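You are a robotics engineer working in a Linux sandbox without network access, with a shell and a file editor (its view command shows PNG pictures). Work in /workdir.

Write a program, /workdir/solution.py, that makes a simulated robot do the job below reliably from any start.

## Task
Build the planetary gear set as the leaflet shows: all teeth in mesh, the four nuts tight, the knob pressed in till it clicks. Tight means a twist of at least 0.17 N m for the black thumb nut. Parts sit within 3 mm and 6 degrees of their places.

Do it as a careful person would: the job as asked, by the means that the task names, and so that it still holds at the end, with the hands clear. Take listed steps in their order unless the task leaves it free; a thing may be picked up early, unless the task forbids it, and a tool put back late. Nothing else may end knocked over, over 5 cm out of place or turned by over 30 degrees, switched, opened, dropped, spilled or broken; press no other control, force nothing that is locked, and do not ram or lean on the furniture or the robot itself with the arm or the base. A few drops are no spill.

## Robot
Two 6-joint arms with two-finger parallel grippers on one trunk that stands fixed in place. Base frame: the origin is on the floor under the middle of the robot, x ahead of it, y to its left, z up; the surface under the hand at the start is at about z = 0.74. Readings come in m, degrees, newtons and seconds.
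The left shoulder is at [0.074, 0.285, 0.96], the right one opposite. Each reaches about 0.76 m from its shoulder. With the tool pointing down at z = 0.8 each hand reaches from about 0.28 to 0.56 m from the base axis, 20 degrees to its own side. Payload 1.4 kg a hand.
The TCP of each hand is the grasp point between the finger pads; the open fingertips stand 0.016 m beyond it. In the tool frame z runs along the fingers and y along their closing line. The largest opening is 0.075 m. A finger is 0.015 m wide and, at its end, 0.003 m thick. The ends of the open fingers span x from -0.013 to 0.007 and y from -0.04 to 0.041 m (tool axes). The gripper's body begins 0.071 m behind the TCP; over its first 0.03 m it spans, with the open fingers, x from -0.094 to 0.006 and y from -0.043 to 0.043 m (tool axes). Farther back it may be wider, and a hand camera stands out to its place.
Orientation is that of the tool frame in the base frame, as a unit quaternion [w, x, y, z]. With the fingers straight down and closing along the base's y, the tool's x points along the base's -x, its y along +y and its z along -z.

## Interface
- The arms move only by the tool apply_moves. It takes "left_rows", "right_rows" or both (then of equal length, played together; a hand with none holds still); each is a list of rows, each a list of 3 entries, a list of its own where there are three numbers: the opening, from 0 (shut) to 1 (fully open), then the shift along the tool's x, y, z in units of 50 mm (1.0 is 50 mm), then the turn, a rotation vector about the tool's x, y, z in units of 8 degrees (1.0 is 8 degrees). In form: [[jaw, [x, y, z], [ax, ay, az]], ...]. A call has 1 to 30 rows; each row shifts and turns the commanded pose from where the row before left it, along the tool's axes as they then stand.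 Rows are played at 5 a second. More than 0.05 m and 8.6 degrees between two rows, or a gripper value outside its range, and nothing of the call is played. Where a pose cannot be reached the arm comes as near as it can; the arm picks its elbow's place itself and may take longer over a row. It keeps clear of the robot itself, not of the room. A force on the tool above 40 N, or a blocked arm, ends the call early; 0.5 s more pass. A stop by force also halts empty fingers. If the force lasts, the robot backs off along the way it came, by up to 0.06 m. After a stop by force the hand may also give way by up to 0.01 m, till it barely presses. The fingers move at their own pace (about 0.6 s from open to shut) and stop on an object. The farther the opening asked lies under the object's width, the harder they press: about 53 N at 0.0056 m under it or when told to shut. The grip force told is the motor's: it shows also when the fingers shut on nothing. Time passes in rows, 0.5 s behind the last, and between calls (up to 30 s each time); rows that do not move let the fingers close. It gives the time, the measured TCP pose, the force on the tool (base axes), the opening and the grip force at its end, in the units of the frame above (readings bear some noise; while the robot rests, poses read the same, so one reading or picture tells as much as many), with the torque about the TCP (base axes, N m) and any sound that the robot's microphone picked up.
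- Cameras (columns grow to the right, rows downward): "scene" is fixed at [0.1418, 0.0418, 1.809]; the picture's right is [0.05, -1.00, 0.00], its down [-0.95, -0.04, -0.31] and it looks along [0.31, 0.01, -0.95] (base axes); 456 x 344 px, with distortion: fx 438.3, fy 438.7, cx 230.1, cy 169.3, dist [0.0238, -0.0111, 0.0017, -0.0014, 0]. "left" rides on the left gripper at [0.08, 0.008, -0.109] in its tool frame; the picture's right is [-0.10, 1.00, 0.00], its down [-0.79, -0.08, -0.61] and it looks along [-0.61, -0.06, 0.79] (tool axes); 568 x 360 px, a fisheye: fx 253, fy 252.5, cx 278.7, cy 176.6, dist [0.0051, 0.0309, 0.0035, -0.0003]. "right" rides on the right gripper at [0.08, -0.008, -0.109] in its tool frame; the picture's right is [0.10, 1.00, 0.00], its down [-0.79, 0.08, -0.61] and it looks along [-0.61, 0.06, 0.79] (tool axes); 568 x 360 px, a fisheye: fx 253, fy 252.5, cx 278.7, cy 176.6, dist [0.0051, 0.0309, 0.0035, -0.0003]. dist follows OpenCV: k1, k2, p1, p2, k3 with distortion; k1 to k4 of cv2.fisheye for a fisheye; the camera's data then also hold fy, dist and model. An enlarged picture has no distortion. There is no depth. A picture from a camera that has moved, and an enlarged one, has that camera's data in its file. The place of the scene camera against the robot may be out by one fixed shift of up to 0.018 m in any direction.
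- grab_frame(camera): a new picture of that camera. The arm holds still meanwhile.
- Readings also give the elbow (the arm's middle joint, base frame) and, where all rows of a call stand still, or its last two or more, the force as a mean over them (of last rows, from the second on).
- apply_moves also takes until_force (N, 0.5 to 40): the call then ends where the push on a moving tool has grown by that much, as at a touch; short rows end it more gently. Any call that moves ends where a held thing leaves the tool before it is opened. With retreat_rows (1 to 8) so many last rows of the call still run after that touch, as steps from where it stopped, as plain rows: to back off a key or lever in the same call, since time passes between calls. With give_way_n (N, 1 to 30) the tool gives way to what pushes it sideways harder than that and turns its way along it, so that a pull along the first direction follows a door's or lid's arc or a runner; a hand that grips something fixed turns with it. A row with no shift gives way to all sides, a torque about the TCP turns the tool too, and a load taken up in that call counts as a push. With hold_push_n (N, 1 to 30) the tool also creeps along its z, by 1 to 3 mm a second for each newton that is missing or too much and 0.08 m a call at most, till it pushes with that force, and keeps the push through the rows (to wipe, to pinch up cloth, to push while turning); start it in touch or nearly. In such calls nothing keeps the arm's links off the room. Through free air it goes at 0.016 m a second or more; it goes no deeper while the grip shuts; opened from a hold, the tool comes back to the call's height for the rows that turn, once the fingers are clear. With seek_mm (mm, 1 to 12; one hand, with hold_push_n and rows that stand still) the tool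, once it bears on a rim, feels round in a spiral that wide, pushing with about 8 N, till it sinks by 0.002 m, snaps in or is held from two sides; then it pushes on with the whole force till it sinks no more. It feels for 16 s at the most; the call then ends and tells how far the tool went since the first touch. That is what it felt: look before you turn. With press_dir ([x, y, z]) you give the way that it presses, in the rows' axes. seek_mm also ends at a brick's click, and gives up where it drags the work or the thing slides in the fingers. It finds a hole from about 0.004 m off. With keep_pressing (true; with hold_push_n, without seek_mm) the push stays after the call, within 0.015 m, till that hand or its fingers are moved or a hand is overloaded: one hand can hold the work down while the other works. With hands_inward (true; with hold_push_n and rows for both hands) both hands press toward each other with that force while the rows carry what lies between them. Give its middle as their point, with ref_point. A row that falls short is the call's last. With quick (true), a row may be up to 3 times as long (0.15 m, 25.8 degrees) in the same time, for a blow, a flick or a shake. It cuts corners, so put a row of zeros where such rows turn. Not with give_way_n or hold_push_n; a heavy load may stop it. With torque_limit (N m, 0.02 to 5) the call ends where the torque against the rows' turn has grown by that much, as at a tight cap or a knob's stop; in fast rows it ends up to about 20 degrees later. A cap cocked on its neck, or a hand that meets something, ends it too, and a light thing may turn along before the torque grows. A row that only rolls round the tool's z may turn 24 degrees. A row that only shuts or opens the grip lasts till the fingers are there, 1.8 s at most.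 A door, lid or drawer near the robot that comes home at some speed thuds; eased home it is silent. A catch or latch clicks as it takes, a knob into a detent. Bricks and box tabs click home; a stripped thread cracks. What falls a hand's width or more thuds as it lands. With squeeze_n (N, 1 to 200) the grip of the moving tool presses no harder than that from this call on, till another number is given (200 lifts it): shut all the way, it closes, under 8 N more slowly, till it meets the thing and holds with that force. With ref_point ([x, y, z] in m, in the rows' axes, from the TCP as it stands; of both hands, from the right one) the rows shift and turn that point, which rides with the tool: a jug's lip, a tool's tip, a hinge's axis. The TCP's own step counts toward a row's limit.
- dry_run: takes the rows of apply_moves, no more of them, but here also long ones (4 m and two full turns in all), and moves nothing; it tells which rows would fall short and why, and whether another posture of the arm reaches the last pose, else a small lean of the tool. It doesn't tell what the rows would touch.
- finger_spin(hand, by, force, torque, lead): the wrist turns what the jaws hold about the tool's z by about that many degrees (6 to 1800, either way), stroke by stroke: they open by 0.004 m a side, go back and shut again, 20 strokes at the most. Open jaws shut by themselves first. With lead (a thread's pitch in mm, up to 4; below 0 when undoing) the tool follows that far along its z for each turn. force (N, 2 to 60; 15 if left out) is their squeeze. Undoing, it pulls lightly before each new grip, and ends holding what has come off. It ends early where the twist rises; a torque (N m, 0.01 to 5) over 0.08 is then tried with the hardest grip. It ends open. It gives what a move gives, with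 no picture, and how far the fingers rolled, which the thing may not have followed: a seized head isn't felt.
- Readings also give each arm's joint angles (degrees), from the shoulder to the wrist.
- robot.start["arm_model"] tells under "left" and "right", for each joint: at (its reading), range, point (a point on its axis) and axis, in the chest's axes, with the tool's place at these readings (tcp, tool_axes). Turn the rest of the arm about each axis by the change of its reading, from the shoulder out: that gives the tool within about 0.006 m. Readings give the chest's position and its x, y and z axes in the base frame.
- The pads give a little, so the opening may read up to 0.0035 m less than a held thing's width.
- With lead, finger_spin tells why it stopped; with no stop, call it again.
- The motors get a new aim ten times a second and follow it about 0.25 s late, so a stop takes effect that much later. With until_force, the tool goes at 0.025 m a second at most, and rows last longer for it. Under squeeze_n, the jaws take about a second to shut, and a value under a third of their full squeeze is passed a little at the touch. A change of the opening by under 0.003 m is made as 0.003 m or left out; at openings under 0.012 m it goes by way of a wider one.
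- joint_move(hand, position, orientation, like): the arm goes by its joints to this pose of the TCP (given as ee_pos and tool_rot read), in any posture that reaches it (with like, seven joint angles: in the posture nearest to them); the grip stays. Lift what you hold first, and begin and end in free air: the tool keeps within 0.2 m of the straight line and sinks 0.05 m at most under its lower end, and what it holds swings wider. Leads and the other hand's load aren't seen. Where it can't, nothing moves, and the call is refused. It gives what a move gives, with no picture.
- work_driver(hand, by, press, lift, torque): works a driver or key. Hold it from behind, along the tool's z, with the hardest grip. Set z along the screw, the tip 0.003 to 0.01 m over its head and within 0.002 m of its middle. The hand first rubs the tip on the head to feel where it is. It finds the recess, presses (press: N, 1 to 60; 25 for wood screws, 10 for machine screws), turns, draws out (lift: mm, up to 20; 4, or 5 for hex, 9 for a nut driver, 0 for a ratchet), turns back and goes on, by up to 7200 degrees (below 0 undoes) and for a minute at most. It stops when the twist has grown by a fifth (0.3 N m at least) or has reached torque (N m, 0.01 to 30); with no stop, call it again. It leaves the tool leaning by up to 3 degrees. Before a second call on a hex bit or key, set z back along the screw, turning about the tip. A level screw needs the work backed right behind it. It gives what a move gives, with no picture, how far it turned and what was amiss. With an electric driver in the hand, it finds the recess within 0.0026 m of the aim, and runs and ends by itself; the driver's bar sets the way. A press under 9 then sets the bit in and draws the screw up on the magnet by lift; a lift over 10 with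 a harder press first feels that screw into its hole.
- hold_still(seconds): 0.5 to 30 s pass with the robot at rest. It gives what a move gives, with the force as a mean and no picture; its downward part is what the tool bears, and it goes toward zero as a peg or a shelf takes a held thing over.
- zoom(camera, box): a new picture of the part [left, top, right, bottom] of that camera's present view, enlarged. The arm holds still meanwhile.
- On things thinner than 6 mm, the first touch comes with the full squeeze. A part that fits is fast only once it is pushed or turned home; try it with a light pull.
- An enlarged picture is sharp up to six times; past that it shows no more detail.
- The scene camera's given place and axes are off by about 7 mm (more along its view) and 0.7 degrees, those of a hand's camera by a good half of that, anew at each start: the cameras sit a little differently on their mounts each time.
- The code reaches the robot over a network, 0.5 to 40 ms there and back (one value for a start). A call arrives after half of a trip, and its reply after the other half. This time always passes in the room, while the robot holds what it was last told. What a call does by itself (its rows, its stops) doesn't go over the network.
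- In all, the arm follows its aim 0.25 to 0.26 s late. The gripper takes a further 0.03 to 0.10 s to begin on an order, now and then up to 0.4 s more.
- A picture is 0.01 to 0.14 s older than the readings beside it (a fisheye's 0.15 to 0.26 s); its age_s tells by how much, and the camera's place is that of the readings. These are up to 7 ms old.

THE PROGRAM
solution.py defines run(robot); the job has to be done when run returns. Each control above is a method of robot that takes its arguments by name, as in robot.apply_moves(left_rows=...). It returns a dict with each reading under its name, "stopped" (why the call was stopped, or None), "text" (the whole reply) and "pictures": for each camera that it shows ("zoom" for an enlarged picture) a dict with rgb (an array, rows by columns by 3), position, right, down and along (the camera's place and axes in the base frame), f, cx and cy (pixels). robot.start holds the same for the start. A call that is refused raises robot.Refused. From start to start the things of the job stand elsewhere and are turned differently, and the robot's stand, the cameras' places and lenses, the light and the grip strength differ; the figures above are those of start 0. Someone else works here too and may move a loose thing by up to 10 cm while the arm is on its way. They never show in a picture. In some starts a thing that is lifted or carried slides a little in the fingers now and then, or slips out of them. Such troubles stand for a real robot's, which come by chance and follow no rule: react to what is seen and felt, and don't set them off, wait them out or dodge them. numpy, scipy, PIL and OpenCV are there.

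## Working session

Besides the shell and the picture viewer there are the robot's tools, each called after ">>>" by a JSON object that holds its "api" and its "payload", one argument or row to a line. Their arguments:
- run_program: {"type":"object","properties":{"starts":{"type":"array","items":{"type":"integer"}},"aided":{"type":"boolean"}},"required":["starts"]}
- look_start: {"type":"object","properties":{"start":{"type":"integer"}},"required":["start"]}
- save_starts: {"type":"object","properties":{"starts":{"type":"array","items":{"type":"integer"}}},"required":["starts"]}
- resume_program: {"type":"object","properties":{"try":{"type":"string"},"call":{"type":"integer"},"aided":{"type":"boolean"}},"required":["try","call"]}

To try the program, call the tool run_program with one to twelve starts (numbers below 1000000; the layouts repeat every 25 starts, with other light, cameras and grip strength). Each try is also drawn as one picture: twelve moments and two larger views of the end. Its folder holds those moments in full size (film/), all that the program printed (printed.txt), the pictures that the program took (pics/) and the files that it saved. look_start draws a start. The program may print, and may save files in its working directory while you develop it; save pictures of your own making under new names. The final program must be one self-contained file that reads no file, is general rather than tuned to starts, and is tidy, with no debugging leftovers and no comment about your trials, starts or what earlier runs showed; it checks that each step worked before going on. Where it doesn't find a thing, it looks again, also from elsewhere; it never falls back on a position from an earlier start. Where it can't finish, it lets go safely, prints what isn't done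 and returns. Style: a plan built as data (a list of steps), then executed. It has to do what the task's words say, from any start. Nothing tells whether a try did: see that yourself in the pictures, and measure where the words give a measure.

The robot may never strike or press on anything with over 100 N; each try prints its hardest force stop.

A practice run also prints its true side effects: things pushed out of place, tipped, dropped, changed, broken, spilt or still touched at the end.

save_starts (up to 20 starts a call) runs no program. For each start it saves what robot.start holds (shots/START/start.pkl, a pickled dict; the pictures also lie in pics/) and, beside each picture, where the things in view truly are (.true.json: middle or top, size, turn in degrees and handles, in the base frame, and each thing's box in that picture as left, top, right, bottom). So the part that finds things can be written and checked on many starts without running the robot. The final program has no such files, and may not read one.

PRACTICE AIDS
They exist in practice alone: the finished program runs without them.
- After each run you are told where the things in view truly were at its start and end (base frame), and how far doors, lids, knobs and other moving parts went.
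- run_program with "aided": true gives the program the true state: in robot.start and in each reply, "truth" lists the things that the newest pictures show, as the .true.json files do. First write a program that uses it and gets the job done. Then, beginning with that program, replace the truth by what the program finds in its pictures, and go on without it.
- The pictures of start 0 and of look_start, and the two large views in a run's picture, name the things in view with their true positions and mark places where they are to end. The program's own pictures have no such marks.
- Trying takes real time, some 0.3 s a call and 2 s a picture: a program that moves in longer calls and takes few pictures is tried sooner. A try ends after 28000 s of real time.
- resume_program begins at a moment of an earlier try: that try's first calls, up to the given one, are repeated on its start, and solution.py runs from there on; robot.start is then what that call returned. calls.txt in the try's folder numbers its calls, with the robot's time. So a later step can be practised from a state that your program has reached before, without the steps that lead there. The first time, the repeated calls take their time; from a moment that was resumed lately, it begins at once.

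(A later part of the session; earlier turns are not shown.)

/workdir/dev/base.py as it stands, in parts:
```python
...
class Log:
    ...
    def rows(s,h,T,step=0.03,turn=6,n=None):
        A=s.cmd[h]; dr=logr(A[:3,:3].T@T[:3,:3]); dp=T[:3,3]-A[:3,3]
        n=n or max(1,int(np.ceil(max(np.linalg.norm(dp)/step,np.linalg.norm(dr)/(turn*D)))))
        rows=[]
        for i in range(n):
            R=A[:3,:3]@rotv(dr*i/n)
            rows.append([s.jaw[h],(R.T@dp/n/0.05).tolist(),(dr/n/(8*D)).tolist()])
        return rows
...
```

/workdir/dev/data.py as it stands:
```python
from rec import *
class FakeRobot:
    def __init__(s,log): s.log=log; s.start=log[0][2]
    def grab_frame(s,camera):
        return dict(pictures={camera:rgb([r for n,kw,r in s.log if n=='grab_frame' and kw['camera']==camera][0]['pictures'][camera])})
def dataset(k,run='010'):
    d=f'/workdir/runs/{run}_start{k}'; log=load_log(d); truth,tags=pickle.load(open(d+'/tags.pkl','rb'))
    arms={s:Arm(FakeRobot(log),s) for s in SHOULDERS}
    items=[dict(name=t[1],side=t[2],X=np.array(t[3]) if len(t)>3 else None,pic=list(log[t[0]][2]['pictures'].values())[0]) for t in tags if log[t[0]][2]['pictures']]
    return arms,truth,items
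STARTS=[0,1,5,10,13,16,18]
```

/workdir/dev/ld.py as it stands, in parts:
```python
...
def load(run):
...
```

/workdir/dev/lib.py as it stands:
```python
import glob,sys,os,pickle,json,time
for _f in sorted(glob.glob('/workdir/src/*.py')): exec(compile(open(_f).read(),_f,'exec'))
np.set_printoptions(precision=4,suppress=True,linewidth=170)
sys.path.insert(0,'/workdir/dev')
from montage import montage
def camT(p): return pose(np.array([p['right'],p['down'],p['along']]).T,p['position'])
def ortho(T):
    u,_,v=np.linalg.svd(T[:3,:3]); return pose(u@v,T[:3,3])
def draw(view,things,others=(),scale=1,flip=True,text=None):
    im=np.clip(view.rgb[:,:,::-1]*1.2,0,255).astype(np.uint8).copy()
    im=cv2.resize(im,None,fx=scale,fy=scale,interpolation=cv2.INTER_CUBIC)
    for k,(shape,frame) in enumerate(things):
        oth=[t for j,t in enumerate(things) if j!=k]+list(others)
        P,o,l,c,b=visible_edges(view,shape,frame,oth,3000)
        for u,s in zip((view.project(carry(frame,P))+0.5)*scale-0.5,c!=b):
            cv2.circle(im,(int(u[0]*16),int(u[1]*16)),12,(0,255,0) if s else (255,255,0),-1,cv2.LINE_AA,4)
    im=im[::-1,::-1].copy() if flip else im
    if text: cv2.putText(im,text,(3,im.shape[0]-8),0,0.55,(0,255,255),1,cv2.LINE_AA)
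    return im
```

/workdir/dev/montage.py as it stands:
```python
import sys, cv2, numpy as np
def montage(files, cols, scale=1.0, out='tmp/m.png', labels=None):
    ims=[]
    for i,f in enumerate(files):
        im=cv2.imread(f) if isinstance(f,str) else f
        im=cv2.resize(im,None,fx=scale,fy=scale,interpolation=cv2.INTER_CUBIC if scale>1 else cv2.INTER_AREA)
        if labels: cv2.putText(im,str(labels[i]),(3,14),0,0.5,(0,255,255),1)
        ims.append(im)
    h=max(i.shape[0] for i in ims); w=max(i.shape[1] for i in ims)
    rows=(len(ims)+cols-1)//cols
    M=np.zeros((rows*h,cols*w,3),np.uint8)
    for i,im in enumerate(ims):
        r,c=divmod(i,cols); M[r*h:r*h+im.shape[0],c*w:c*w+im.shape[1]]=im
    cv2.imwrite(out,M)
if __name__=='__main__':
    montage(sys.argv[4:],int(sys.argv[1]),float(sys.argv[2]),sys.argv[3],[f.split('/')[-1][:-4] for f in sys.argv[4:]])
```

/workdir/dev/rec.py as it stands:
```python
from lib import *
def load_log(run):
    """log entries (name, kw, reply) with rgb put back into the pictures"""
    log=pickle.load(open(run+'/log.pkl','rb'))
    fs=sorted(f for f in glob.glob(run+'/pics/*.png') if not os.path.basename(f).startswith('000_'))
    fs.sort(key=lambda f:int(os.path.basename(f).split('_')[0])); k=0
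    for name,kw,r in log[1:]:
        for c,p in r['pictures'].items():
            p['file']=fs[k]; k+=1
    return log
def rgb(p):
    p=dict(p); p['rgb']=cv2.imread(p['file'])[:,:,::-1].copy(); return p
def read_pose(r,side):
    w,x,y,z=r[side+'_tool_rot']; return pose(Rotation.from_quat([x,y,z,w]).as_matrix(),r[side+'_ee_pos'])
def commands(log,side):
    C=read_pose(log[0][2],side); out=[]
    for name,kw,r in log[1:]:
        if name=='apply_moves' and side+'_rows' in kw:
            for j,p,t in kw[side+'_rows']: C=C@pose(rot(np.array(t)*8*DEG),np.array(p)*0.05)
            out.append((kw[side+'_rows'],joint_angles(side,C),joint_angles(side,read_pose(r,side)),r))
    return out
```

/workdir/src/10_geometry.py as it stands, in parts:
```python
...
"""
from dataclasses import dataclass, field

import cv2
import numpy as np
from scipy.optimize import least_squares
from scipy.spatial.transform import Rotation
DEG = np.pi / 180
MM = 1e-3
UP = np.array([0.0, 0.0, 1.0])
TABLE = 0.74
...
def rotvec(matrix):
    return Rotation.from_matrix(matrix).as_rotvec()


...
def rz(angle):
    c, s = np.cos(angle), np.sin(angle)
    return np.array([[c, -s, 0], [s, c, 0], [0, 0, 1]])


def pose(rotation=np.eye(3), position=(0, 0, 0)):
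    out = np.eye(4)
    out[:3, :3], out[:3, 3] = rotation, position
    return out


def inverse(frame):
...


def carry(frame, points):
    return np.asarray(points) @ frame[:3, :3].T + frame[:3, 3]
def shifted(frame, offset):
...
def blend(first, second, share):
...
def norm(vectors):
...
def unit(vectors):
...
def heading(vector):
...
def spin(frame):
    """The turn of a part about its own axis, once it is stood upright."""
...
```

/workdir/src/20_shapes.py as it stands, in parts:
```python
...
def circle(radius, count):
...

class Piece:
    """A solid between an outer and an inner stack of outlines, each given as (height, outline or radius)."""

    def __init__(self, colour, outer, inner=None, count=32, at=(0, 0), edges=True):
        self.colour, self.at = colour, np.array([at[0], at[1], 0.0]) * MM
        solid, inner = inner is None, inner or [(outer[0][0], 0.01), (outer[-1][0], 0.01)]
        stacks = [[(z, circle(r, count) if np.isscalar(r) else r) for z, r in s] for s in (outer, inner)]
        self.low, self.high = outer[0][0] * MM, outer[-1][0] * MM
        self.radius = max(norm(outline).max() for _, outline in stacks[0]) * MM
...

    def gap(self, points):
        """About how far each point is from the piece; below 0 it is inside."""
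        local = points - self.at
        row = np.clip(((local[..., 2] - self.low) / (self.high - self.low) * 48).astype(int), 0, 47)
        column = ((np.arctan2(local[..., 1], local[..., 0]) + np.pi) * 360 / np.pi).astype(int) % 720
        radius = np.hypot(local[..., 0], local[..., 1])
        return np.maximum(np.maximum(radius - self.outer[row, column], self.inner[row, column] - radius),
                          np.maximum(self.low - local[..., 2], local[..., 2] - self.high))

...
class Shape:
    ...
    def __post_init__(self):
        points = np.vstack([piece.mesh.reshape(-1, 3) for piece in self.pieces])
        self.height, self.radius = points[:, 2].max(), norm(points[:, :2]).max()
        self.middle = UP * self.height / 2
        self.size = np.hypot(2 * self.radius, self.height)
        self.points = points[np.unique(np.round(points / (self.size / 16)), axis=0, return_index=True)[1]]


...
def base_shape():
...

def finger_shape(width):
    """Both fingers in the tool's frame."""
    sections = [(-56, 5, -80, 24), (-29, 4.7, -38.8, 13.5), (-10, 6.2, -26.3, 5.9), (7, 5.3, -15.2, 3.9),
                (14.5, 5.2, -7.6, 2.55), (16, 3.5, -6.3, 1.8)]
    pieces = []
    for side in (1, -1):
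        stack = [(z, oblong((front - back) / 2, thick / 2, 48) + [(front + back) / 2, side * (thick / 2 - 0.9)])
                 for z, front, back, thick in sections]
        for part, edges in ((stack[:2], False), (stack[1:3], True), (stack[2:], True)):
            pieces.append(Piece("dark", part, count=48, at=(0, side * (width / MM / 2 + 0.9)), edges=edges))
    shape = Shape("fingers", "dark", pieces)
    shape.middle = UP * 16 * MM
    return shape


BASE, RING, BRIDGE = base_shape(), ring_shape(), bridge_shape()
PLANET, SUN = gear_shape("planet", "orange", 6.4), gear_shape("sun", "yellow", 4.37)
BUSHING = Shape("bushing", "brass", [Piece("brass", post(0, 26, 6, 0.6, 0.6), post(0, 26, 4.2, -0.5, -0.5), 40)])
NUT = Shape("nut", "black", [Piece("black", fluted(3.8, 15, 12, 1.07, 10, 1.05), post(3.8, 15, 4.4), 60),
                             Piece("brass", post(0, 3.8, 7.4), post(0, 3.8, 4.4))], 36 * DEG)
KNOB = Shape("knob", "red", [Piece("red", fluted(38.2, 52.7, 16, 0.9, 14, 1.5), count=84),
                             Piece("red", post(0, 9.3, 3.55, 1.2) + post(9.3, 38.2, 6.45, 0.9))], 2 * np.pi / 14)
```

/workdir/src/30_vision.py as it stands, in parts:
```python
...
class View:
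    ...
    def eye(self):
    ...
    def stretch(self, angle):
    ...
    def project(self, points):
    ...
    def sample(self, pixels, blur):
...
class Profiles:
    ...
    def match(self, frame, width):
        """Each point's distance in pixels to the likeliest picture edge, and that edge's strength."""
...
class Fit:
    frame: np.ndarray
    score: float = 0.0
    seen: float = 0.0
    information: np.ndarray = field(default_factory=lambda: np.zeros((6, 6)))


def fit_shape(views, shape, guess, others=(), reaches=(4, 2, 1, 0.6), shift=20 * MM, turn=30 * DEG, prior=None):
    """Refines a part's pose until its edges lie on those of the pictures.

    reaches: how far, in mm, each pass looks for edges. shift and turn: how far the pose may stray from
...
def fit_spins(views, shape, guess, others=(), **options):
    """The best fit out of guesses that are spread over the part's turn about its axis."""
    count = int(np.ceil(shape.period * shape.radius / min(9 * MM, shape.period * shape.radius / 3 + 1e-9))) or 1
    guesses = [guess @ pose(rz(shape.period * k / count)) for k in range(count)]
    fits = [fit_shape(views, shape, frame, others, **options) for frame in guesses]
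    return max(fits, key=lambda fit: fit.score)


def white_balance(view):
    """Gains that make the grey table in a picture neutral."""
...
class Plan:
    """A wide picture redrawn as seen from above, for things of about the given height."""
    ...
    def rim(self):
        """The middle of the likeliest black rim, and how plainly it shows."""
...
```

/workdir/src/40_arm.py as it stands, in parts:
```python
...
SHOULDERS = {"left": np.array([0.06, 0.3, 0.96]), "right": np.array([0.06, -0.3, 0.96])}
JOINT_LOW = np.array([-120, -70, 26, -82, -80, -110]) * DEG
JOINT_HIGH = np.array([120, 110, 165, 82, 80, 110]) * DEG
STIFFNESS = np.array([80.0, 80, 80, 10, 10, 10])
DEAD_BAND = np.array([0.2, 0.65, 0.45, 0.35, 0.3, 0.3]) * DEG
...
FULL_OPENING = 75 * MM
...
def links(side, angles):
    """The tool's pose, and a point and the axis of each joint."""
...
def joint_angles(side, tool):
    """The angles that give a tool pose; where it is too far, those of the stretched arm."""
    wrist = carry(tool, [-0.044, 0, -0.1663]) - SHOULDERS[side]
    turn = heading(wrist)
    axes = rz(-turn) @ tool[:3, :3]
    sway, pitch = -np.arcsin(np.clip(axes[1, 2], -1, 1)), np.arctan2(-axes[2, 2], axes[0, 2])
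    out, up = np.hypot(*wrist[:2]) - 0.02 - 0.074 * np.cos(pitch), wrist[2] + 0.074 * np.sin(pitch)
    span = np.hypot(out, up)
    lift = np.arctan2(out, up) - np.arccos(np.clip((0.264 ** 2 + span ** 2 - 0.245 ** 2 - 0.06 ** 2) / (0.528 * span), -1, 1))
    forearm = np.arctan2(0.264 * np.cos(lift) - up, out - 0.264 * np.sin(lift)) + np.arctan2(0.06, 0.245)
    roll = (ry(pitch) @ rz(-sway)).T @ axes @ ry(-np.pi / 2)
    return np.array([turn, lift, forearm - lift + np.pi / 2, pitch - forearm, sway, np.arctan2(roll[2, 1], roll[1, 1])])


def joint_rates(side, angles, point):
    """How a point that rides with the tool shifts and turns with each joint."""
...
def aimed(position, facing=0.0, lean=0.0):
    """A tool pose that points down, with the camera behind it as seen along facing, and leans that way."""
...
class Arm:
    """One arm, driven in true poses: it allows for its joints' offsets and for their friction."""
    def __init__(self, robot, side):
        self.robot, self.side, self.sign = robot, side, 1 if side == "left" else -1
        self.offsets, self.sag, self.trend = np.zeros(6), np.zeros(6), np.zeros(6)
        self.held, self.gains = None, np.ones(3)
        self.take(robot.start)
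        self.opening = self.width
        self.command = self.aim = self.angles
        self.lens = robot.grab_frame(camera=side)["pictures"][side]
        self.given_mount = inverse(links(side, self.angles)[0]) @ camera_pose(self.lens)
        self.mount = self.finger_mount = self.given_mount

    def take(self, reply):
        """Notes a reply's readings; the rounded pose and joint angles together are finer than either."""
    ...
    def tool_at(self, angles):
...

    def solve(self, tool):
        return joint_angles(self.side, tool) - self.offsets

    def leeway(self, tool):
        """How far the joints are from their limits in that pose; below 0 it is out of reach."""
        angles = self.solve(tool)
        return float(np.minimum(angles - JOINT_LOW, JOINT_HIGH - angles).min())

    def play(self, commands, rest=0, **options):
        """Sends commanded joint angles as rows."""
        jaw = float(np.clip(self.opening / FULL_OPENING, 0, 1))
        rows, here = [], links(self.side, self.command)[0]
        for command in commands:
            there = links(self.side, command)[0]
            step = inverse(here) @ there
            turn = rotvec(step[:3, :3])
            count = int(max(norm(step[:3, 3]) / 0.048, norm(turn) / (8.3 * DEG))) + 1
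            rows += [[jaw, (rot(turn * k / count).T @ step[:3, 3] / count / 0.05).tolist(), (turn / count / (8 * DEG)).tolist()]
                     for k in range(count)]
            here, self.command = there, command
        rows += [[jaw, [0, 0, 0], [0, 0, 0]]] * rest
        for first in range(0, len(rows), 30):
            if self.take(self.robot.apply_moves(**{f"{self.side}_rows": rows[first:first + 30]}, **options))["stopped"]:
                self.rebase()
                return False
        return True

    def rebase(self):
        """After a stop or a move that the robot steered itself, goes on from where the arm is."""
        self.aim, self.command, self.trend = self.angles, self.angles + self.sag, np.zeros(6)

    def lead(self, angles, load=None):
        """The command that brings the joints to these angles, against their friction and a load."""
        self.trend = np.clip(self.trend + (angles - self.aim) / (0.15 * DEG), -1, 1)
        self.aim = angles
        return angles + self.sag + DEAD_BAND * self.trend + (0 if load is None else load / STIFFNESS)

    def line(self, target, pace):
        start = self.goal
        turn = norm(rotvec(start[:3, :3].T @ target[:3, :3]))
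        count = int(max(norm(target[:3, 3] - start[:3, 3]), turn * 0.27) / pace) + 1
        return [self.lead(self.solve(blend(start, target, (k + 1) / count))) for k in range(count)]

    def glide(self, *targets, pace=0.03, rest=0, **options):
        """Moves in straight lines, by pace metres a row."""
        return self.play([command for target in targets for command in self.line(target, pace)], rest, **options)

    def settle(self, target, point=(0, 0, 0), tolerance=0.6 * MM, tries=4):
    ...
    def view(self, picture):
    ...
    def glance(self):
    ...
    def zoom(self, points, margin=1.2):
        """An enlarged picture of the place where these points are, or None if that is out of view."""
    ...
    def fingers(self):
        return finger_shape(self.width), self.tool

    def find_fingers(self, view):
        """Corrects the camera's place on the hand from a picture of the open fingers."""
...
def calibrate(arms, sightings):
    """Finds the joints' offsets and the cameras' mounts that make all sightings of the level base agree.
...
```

```bash
cd /workdir && export OMP_NUM_THREADS=1 OPENBLAS_NUM_THREADS=1 && cat > dev/t_plan.py <<'E'
from data import *
cal=pickle.load(open('/workdir/tmp/cal.pkl','rb'))
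ims=[]
for k in (0,5,13,18):
    arms,truth,items=dataset(k)
    for s,a in arms.items(): a.offsets,a.mount,a.gains=cal[k][0][s]
    a=arms['right']
    views=[a.view(rgb(it['pic'])) for it in items if it['name']=='survey' and it['side']=='right']
    for v,h in ((views[0],TABLE),(views[0],0.825),(views[1],TABLE),(views[1],0.825)):
        X,Y=np.meshgrid(np.arange(0.8,0.3,-0.00125),np.arange(-0.2,-0.75,-0.00125),indexing='ij')
        im=v.sample(v.project(np.stack([X,Y,X*0+h],-1)),0.5)
        im=np.clip(im[:,:,::-1]*1.3,0,255).astype(np.uint8).copy()
        im[::80]=(0,255,255); im[:,::80]=(0,255,255)
        ims.append(im)
    px=views[0].rgb.reshape(-1,3); c=px/(px.sum(1,keepdims=True)+1); m=(c[:,2]>0.38)&(px.sum(1)>150); print(k,np.median(c[m],0),np.percentile(c[m,2],[10,90]),m.sum())
montage(ims,4,0.9,'/workdir/tmp/m.png')
E
cd dev && python t_plan.py
```

```text
0 [0.2618 0.3354 0.3993] [0.386  0.4161] 12380
5 [0.2632 0.3364 0.3967] [0.385  0.4173] 13542
13 [0.2661 0.338  0.3932] [0.3836 0.4123] 16255
18 [0.266  0.3365 0.3948] [0.3853 0.4111] 15422
```

View /workdir/tmp/m.png

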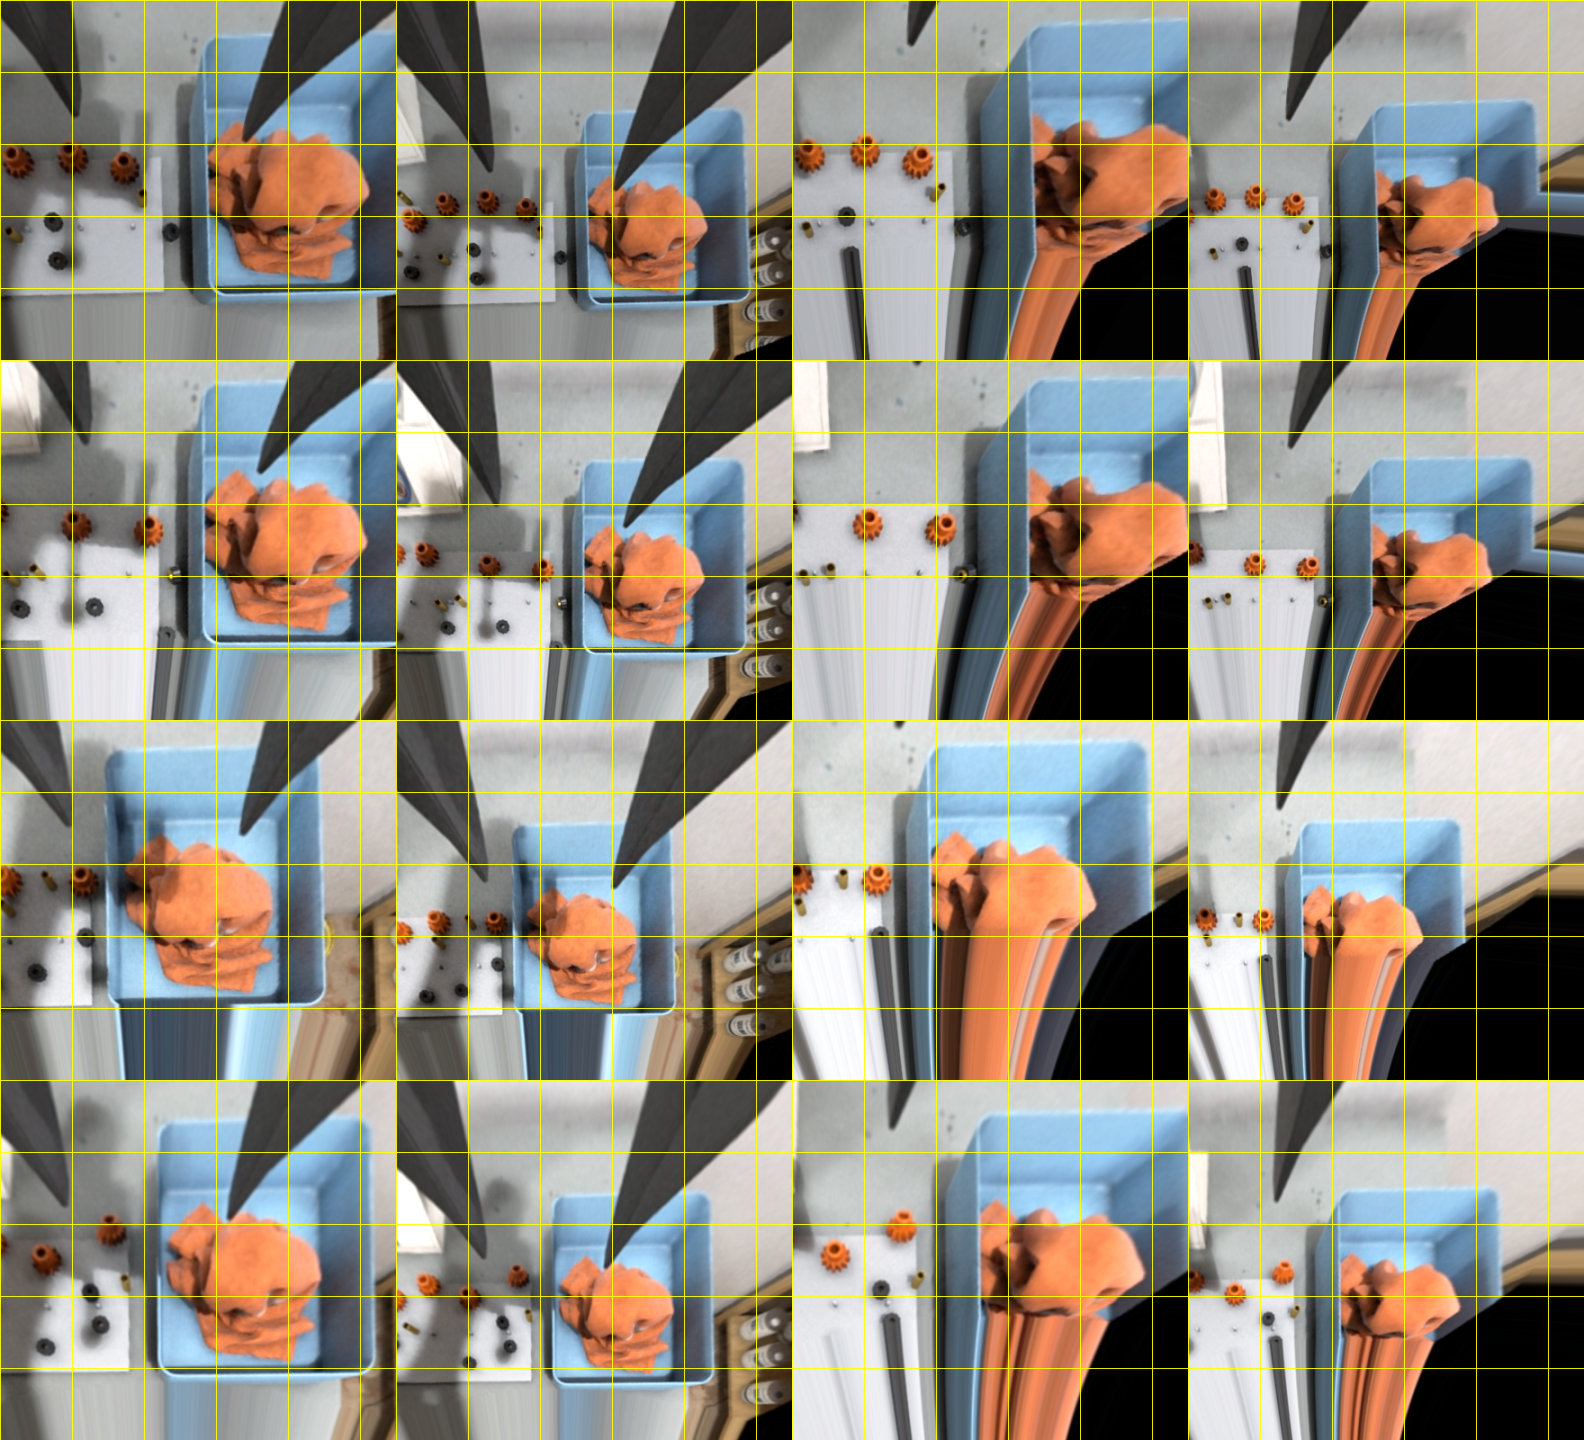

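```bash
cd /workdir
python - <<'E'
import re
p='/workdir/src/20_shapes.py'; s=open(p).read()
s=s.replace('''    def gap(self, points):''','''    def skin(self, spacing):
        """Points all over the surface, no farther apart than the spacing."""
        points = []
        for low, high in zip(self.mesh, np.roll(self.mesh, -1, 0)):
            rungs = np.linspace(low, high, int(norm(high - low).max() / spacing) + 2)
            beside = np.roll(rungs, -1, 1)
            points.append(np.linspace(rungs, beside, int(norm(beside - rungs).max() / spacing) + 1, False).reshape(-1, 3))
        return thinned(np.vstack(points), spacing * 0.6)

    def gap(self, points):''')
s=s.replace('''class Piece:''','''def thinned(points, spacing):
    return points[np.unique(np.round(points / spacing) @ [1, 1e4, 1e8], return_index=True)[1]]


class Piece:''')
s=s.replace('''        self.points = points[np.unique(np.round(points / (self.size / 16)), axis=0, return_index=True)[1]]
''','''        self.points = thinned(points, self.size / 16)

    @cached_property
    def skin(self):
        return np.vstack([piece.skin(1.2 * MM) for piece in self.pieces])
''')
s=s.replace('''def finger_shape(width):''','''@lru_cache
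def finger_shape(width):''')
s=s.replace('''BASE, RING, BRIDGE = base_shape()''','''def block(low, high, spacing):
    axes = [np.linspace(a, b, int((b - a) / spacing) + 2) for a, b in zip(low, high)]
    points = np.stack(np.meshgrid(*axes), -1).reshape(-1, 3)
    return points[((points == low) | (points == high)).any(1)] * MM


FINGER_SKIN = np.vstack([piece.skin(spacing * MM) for piece, spacing in zip(finger_shape(0).pieces, (9, 6, 3))])
BODY_SKIN = np.vstack([block((-94, -50, -130), (6, 50, -71), 12), block((66, -20, -130), (94, 20, -100), 8)])


def hand_skin(*widths):
    """Points on the gripper and its camera, in the tool's frame, with the fingers at each of these openings."""
    return np.vstack([BODY_SKIN] + [(FINGER_SKIN + [0, width / 2, 0]) * [1, side, 1] for width in widths for side in (1, -1)])


BASE, RING, BRIDGE = base_shape()''')
open(p,'w').write(s)
p='/workdir/src/10_geometry.py'; s=open(p).read()
s=s.replace('''from dataclasses import dataclass, field
''','''from dataclasses import dataclass, field
from functools import cached_property, lru_cache
from itertools import product
''').replace('''from scipy.optimize''','''from scipy.ndimage import maximum_filter1d
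from scipy.optimize''')
open(p,'w').write(s)
E
export OMP_NUM_THREADS=1 OPENBLAS_NUM_THREADS=1; cd dev && python - <<'E'
import time; t=time.time()
from lib import *
print(time.time()-t,len(FINGER_SKIN),len(BODY_SKIN),len(hand_skin(0.02)))
for s in (BASE,RING,BRIDGE,PLANET,BUSHING,NUT,KNOB):
    t=time.time(); print(s.name,len(s.skin),len(s.points),round(time.time()-t,2))
import pickle
log=pickle.load(open('/workdir/runs/010_start16/log.pkl','rb'))
seen=set()
for n,kw,r in log[1:]:
    t=r['text'].split('\n')[0][:230]
    key=(n,''.join(c for c in t if not c.isdigit())[:60])
    if key not in seen: seen.add(key); print(n,r.get('stopped'),'|',t)
print(log[5][2].keys())
E
```

```text
0.6694221496582031 765 474 2004
base 80494 115 0.02
ring 28712 264 0.0
bridge 14080 232 0.01
planet 8144 344 0.0
bushing 1736 96 0.0
nut 3148 250 0.0
knob 5847 155 0.0
grab_frame None | taken
apply_moves None | t: 2.5
zoom None | 2.73 times; it has an f, cx and cy of its own
dict_keys(['stopped', 'text', 't', 'left_ee_pos', 'left_tool_rot', 'left_contact_force', 'left_torque', 'left_grip_width', 'left_finger_force', 'left_joint angles', 'left_elbow', 'left hand out of reach, approached as far as the arm can', 'right_ee_pos', 'right_tool_rot', 'right_contact_force', 'right_torque', 'right_grip_width', 'right_finger_force', 'right_joint angles', 'right_elbow', "left joints allow a turn about the tool's z of", 'chest position', 'chest axes', 'truth', 'pictures'])
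```

```bash
cd /workdir && python - <<'E'
import pickle,glob,re
seen={}
for f in glob.glob('/workdir/runs/0*/log.pkl'):
    try: log=pickle.load(open(f,'rb'))
    except Exception: continue
    for e in log[1:]:
        try: n,kw,r=e[:3]; t=r['text']
        except Exception: continue
        for l in t.split('\n'):
            if re.match(r'(t:|left_|right_|chest|truth)',l): continue
            k=re.sub(r'[-\d.]+','#',l).replace('left','S').replace('right','S')[:110]
            seen.setdefault(k,l[:330])
for k,v in list(seen.items())[:25]: print(v)
E
```

```text
taken
left joints allow a turn about the tool's z of: [100.0, -150.0]
2.76 times; it has an f, cx and cy of its own
left hand out of reach, approached as far as the arm can: row 3 (row 3: joint 4 at its end (1 is at the shoulder); short by 0.011 m and 0.0 degrees)
right hand out of reach, approached as far as the arm can: row 2 (row 2: the arm can't take that pose from this posture; short by 0.008 m and 2.0 degrees)
stops so far: 1
stopped in row 8 (right hand): the arm was blocked; the commanded pose is now the measured one
left hand would fall short: row 3 (row 3: the arm can't take that pose from this posture; short by 0.059 m and 4.0 degrees; no clear posture reaches the last pose from here; it does with the tool turned by [8.0, -29.0, 0.0] degrees about the base axes)
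```

```bash
cd /workdir && python - <<'E'
p='/workdir/src/40_arm.py'; s=open(p).read()
s=s.replace('''    span = np.hypot(out, up)
    lift = np.arctan2(out, up) - np.arccos(np.clip((0.264 ** 2 + span ** 2 - 0.245 ** 2 - 0.06 ** 2) / (0.528 * span), -1, 1))
    forearm = np.arctan2(0.264 * np.cos(lift) - up, out - 0.264 * np.sin(lift)) + np.arctan2(0.06, 0.245)
''','''    span, way = np.clip(np.hypot(out, up), 0.05, 0.5137), np.arctan2(out, up)
    lift = way - np.arccos((0.264 ** 2 + span ** 2 - 0.245 ** 2 - 0.06 ** 2) / (0.528 * span))
    forearm = np.arctan2(0.264 * np.cos(lift) - span * np.cos(way), span * np.sin(way) - 0.264 * np.sin(lift)) + np.arctan2(0.06, 0.245)
''')
s=s.replace('''        self.held, self.gains = None, np.ones(3)
''','''        self.held, self.gains, self.in_step = None, np.ones(3), True
''')
s=s.replace('''    def solve(self, tool):
        return joint_angles(self.side, tool) - self.offsets

    def leeway(self, tool):
        """How far the joints are from their limits in that pose; below 0 it is out of reach."""
        angles = self.solve(tool)
        return float(np.minimum(angles - JOINT_LOW, JOINT_HIGH - angles).min())
''','''    def solve(self, tool):
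        """The joint readings for a pose, or for the nearest one that is within reach."""
        return np.clip(joint_angles(self.side, tool) - self.offsets, JOINT_LOW, JOINT_HIGH)

    def strain(self, tool):
        """How awkward a pose is for the arm; infinite where it is out of reach."""
        angles = self.solve(tool)
        leeway = np.minimum(angles - JOINT_LOW, JOINT_HIGH - angles).min()
        if leeway <= 0:
            return np.inf
        return max(0, 1 - leeway / (14 * DEG)) ** 2 + 0.5 * angles[4] ** 2 + 0.2 * angles[5] ** 2
''')
s=s.replace('''            if self.take(self.robot.apply_moves(**{f"{self.side}_rows": rows[first:first + 30]}, **options))["stopped"]:
''','''            reply = self.take(self.robot.apply_moves(**{f"{self.side}_rows": rows[first:first + 30]}, **options))
            if reply["stopped"] or "out of reach" in reply["text"]:
''')
s=s.replace('''        self.aim, self.command, self.trend = self.angles, self.angles + self.sag, np.zeros(6)
''','''        self.aim, self.command, self.trend, self.in_step = self.angles, self.angles + self.sag, np.zeros(6), False

    def get_in_step(self):
        """In free air, tells the robot the commanded pose outright."""
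        self.aim, self.trend, self.sag = np.clip(self.aim, JOINT_LOW, JOINT_HIGH), np.zeros(6), np.clip(self.sag, -0.5 * DEG, 0.5 * DEG)
        self.command = self.aim + self.sag
        tool = links(self.side, self.command)[0]
        self.take(self.robot.joint_move(hand=self.side, position=tool[:3, 3].tolist(), like=list(self.reply[f"{self.side}_joint angles"]),
                                        orientation=np.roll(Rotation.from_matrix(tool[:3, :3]).as_quat(), 1).tolist()))
        self.in_step = True

    def learn_sag(self):
        """At rest in free air, what the joints lag beyond their friction is put down to sag."""
        lag = self.command - self.angles - self.sag
        beyond = lag - np.clip(lag, -1.2 * DEAD_BAND, 1.2 * DEAD_BAND)
        self.sag = self.sag + 0.6 * beyond + 0.3 * (np.abs(self.trend) > 0.99) * (lag - DEAD_BAND * self.trend)

    def relax(self):
        """Takes the command back to where the arm is, so that it presses on nothing."""
        self.aim, self.trend = self.angles, np.zeros(6)
        return self.play([self.aim + self.sag])
''')
s=s.replace('''    def lead(self, angles, load=None):
        """The command that brings the joints to these angles, against their friction and a load."""
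        self.trend = np.clip(self.trend + (angles - self.aim) / (0.15 * DEG), -1, 1)
        self.aim = angles
        return angles + self.sag + DEAD_BAND * self.trend + (0 if load is None else load / STIFFNESS)

    def line(self, target, pace):
        start = self.goal
        turn = norm(rotvec(start[:3, :3].T @ target[:3, :3]))
        count = int(max(norm(target[:3, 3] - start[:3, 3]), turn * 0.27) / pace) + 1
        return [self.lead(self.solve(blend(start, target, (k + 1) / count))) for k in range(count)]

    def glide(self, *targets, pace=0.03, rest=0, **options):
        """Moves in straight lines, by pace metres a row."""
        return self.play([command for target in targets for command in self.line(target, pace)], rest, **options)
''','''    def lead(self, angles, push=(0, 0, 0)):
        """The command that brings the joints to these angles against their friction, with a push at the fingertips."""
        self.trend = np.clip(self.trend + (angles - self.aim) / (0.15 * DEG), -1, 1)
        self.aim = angles
        load = np.array(push) @ joint_rates(self.side, angles + self.offsets, carry(self.goal, UP * 0.02))[:3]
        return angles + self.sag + DEAD_BAND * self.trend + load / STIFFNESS

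    def line(self, target, pace, push=(0, 0, 0)):
        start = self.goal
        turn = norm(rotvec(start[:3, :3].T @ target[:3, :3]))
        count = int(max(norm(target[:3, 3] - start[:3, 3]), turn * 0.27) / pace) + 1
        return [self.lead(self.solve(blend(start, target, (k + 1) / count)), push) for k in range(count)]

    def glide(self, *targets, pace=0.03, push=(0, 0, 0), rest=0, **options):
        """Moves in straight lines, by pace metres a row."""
        return self.play([command for target in targets for command in self.line(target, pace, push)], rest, **options)
''')
s=s.replace("finger_shape(self.width)","finger_shape(round(self.width, 4))")
open(p,'w').write(s)
E
cat > src/50_bench.py <<'E'
# ---------------------------------------------------------------- what is known of the table

BIN_TOP, LEAFLET_SLOPE = TABLE + 0.086, np.tan(29 * DEG)


class Relief:
    """How high things stand on the table, cell by cell."""
    CORNER, CELL, COUNT = np.array([0.1, -0.8]), 1 * MM, np.array([800, 1600])

    def __init__(self, heights=TABLE):
        self.heights, self.grown = np.full(self.COUNT, heights, np.float32), {}

    def cells(self, points):
        index = np.clip(((points[..., :2] - self.CORNER) / self.CELL).astype(int), 0, self.COUNT - 1)
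        return index[..., 0], index[..., 1]

    def add(self, points):
        np.maximum.at(self.heights, self.cells(points), points[:, 2].astype(np.float32))
        self.grown = {}
        return self

    def add_slope(self, foot, skew, middle):
        """A card that leans away from the robot, with its foot at x = foot + skew * y."""
        x, y = (self.CORNER[k] + np.arange(self.COUNT[k]) * self.CELL for k in range(2))
        rise = np.minimum((x[:, None] - foot - skew * y) / LEAFLET_SLOPE, 0.3) * (np.abs(y - middle) < 0.26)
        self.heights, self.grown = np.maximum(self.heights, (TABLE + rise).astype(np.float32)), {}
        return self

    def room(self, points, margin):
        """How far the points are, at the least, above whatever stands within the margin of them."""
        if margin not in self.grown:
            self.grown[margin] = cv2.dilate(self.heights, np.ones((2 * round(margin / self.CELL) + 1,) * 2, np.uint8))
        return (points[..., 2] - self.grown[margin][self.cells(points)]).min(-1)

    def shows(self, eye, point):
        """Whether the line of sight to a point is free, but for its last stretch."""
        return self.room(np.linspace(eye, point + unit(eye - point) * 0.035, 40), 2 * MM) > 0


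@dataclass(eq=False)
class Thing:
    """A loose part. Until it is measured from near by, its frame only tells about where it is."""
    shape: Shape
    frame: np.ndarray
    votes: float = 1.0
    measured: bool = False
    failures: int = 0

    @property
    def middle(self):
        return carry(self.frame, self.shape.middle)

    @property
    def bottom(self):
        return carry(self.frame, self.shape.points)[:, 2].min()

    def skin(self):
        if self.measured or self.shape is not KNOB:
            return carry(self.frame, self.shape.skin)
        return carry(self.frame, PLANET.skin * 1.4)


class Bench:
    """The base with the parts that are on it, the loose parts, and the things that must not be touched."""

    def __init__(self):
        self.base, self.built, self.loose, self.surveyed = None, {}, [], False
        self.furniture = Relief().add_slope(0.63, 0, 0.08)
        self.unknown = Relief(self.furniture.heights)
        self.unknown.heights[280:] = np.maximum(self.unknown.heights[280:], TABLE + 0.05)
        self.unknown.heights[250:, :520] = BIN_TOP

    def assembly(self, without=None):
        """The base and the parts on it, as (shape, frame)."""
        return [(BASE, self.base)] + [(step.shape, self.base @ frame) for step, frame in self.built.items() if step is not without]

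    def relief(self, without=None):
        relief = Relief((self.furniture if self.surveyed else self.unknown).heights)
        for thing in self.loose:
            if thing is not without:
                relief.add(thing.skin())
        for shape, frame in self.assembly(without) if self.base is not None and without is not BASE else ():
            relief.add(carry(frame, shape.skin))
        return relief


E
cat > src/60_moves.py <<'E'
# ---------------------------------------------------------------- getting about

def travel(arm, target, relief, rest=2):
    """Takes the hand and what it holds to a pose, as low as is clear. True if nothing stopped it."""
    cloud = hand_skin(arm.width, arm.opening)[::3]
    if arm.held:
        cloud = np.vstack([cloud, carry(arm.held.frame, arm.held.shape.points)])

    def raised(frame, lift):
        return arm.tool_at(arm.solve(shifted(frame, UP * lift)))

    def lift_for(frame):
        lift = 0.0
        while lift < 0.15 and (room := relief.room(carry(raised(frame, lift), cloud), 14 * MM)) < 14 * MM:
            lift += min(16 * MM - room, 0.03)
        return lift

    if not arm.in_step:
        arm.glide(raised(arm.goal, lift_for(arm.goal) + 5 * MM), pace=0.012)
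        arm.get_in_step()
    start, first, last = arm.goal, arm.aim, arm.solve(target)
    target = arm.tool_at(last)
    count = int(max(norm(target[:3, 3] - start[:3, 3]) / 0.025, np.abs(last - first).max() / (7 * DEG))) + 1
    frames = [pose(arm.tool_at(first + (last - first) * share)[:3, :3], blend(start, target, share)[:3, 3])
              for share in np.linspace(0, 1, count + 1)]
    lifts = maximum_filter1d([lift_for(frame) for frame in frames], 5, mode="nearest")
    way = [raised(frame, lift) for frame, lift in zip(frames, lifts)]
    commands = arm.line(way[0], 0.02) * (2 if lifts[0] > 0 else 0)
    commands = commands[:len(commands) // 2] + commands[-1:]
    commands += [command for frame in way[1:] for command in arm.line(frame, 0.04)]
    if lifts[-1] > 0:
        commands += arm.line(way[-1], 0.02) + arm.line(target, 0.015)
    if not arm.play(commands, rest):
        return False
    arm.learn_sag()
    return True


def viewpoint(arm, point, spot, relief, aside=0.0, lean=0.0):
    """A clear pose from which the camera sees a point at about that spot of the tool's frame, or None."""
    cloud, options = hand_skin(FULL_OPENING)[::3], []
    radial = heading(point - SHOULDERS[arm.side])
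    for back, turn, tip in product((0, 0.025, 0.05, 0.09), np.array([0, -20, 20, -45, 45, -70, 70]) * DEG, np.arange(-20, 50, 10) * DEG):
        cost = back / 0.03 + abs(turn) / (35 * DEG) + abs(tip - lean) / (30 * DEG)
        if options and cost > min(options)[0]:
            continue
        tool = aimed(point, radial + aside + turn, tip) @ pose(position=-np.array(spot) - UP * back)
        cost += arm.strain(tool)
        if cost < np.inf and relief.room(carry(tool, cloud), 10 * MM) > 10 * MM and relief.shows(carry(tool, arm.mount[:3, 3]), point):
            options.append((cost, len(options), tool))
    return min(options)[2] if options else None


E
cat > src/70_builder.py <<'E'
# ---------------------------------------------------------------- the work

WORK_SPOT = np.array([0.31, 0.0, TABLE])
SURVEY = {"left": [(0.39, 0.2, 0), (0.47, 0.22, 18), (0.47, 0.44, 18), (0.39, 0.48, 0)],
          "right": [(0.39, -0.08, 0), (0.47, -0.12, 18), (0.47, -0.32, 18), (0.39, -0.33, 0)]}


class Trouble(Exception):
    """A step did not work out; it is worth another try."""


class Builder:
    def __init__(self, robot):
        self.robot, self.bench = robot, Bench()
        self.arms = [Arm(robot, side) for side in SHOULDERS]
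        self.sightings, self.stand = [], 0

    # ---- moving

    def park(self, arm):
        rest = aimed([0.27, 0.4 * arm.sign, 0.96])
        if norm(arm.tool[:3, 3] - rest[:3, 3]) > 0.04:
            travel(arm, rest, self.bench.relief(), 0)

    def go(self, arm, target, without=None):
        """Travels to a pose, with the other hand out of the way."""
        if target is None:
            raise Trouble("no pose within reach")
        for other in self.arms:
            if other is not arm:
                self.park(other)
        if not travel(arm, target, self.bench.relief(without)):
            raise Trouble("the arm was stopped on its way")

    def nearer_arm(self, point):
        return min(self.arms, key=lambda arm: norm(point - SHOULDERS[arm.side]))

    def overlook(self, arm, x, y, lean):
        """A wide picture from high above the table."""
        arm.opening = FULL_OPENING
        self.go(arm, aimed([x, y, 0.93], heading(np.array([x, y, 0]) - SHOULDERS[arm.side]) / 2, lean * DEG))
        return arm.glance()

    # ---- the base, and calibration by it

    def check_camera(self, arm):
        for shift in (0.0, 0.05, -0.05):
            view = self.overlook(arm, 0.3 + shift, arm.sign * (0.24 + shift), -5)
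            arm.gains = arm.gains * white_balance(view)
            if arm.find_fingers(arm.zoom(carry(arm.tool, [[0, 0.05, 0.016], [0, -0.05, 0.016], [0, 0, -0.03]]), 1.15)):
                return
        raise Trouble("the fingers were not made out")

    def rim_in(self, arm, view):
        votes, middle = Plan(view, TABLE + 0.013, arm.fingers()).rim()
        if votes > 0.21:
            self.bench.base = pose(np.eye(3) if self.bench.base is None else self.bench.base[:3, :3], [*middle[:2], TABLE])
        return votes > 0.21

    def find_base(self):
        spots = [(0.43, 0.14, 10), (0.43, -0.05, 10), (0.34, 0.1, 0), (0.34, -0.1, 0), (0.47, 0.28, 18), (0.47, -0.2, 18)]
        for spot in spots:
            arm = self.nearer_arm(np.array(spot))
            if self.rim_in(arm, self.overlook(arm, *spot)):
                return
        raise Trouble("the base was not found")

    def base_view(self, arm):
        return arm.zoom(carry(self.bench.base, np.c_[circle(0.1, 8), np.full(8, 0.02)]), 1.0)

    def around_base(self, arm):
        held = [(arm.held.shape, arm.tool @ arm.held.frame)] if arm.held else []
        return self.bench.assembly()[1:] + held + [arm.fingers()]

    def sight_base(self, arm):
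        """Measures the base from where the hand is, however far off it was thought to be."""
        for attempt in range(2):
            view, others, guess = self.base_view(arm), self.around_base(arm), self.bench.base
            if view:
                starts = [shifted(guess, offset) for offset in [np.zeros(3), *np.c_[circle(0.014, 4), np.zeros(4)]]]
                fit = max((fit_shape([view], BASE, start, others, (14, 9, 5, 3), turn=4 * DEG) for start in starts), key=Fit.merit)
                fit = fit_spins([view], BASE, fit.frame, others, reaches=(2.4, 1.5), turn=3 * DEG)
                fit = fit_shape([view], BASE, fit.frame, others, (1.5, 1, 0.7))
                if fit.score > 0.6:
                    quarters = np.round((spin(fit.frame) - spin(guess)) / BASE.period)
                    self.bench.base = fit.frame @ pose(rz(-quarters * BASE.period))
                    return view
            if attempt or not self.rim_in(arm, arm.glance()):
                return None

    def calibrate_arm(self, arm, looks, distance):
        """Sights the base from several sides and solves for the arm's and the camera's errors."""
        arm.opening, count = FULL_OPENING, 0
        for aside, lean in looks:
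            target = viewpoint(arm, self.bench.base[:3, 3] + UP * 0.015, (0.025, 0, distance), self.bench.relief(), aside * DEG * arm.sign, lean * DEG)
            if target is None:
                continue
            self.go(arm, target)
            if view := self.sight_base(arm):
                seen = inverse(view.frame) @ self.bench.base
                self.sightings.append((arm, view.angles, seen, self.stand))
                misses = calibrate(self.arms, self.sightings)
                self.bench.base = arm.tool_at(view.angles) @ arm.mount @ seen
                count += 1
        if count < 2:
            raise Trouble("the base could not be measured")
        return misses


E
python - <<'E'
p='/workdir/src/30_vision.py'; s=open(p).read()
s=s.replace('''np.zeros((6, 6)))

''','''np.zeros((6, 6)))

    def merit(self):
        return self.score

''',1)
s=s.replace("key=lambda fit: fit.score","key=Fit.merit")
open(p,'w').write(s)
p='/workdir/src/40_arm.py'; s=open(p).read()
s=s.replace("key=lambda fit: fit.score","key=Fit.merit")
open(p,'w').write(s)
E
sed -n 95,140p src/30_vision.py | head -5; ls tmp | head -50
```

```text
    distance, behind = first_hits(view.eye, unit(sight), [(shape, frame), *others])
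    seen = distance > norm(sight) - 1.2 * MM
    behind = np.where(outline[some], behind, colour[some])[seen]
    some = some[seen]
    return points[some], outward[some], lengths[some], colour[some], behind
basefits.pkl
cal.pkl
m.png
m1.png
m2.png
o1.txt
opt_bridge.pkl
opt_bushing.pkl
opt_gear.pkl
opt_knob.pkl
opt_nut.pkl
opt_ring.pkl
shapefits.pkl
```

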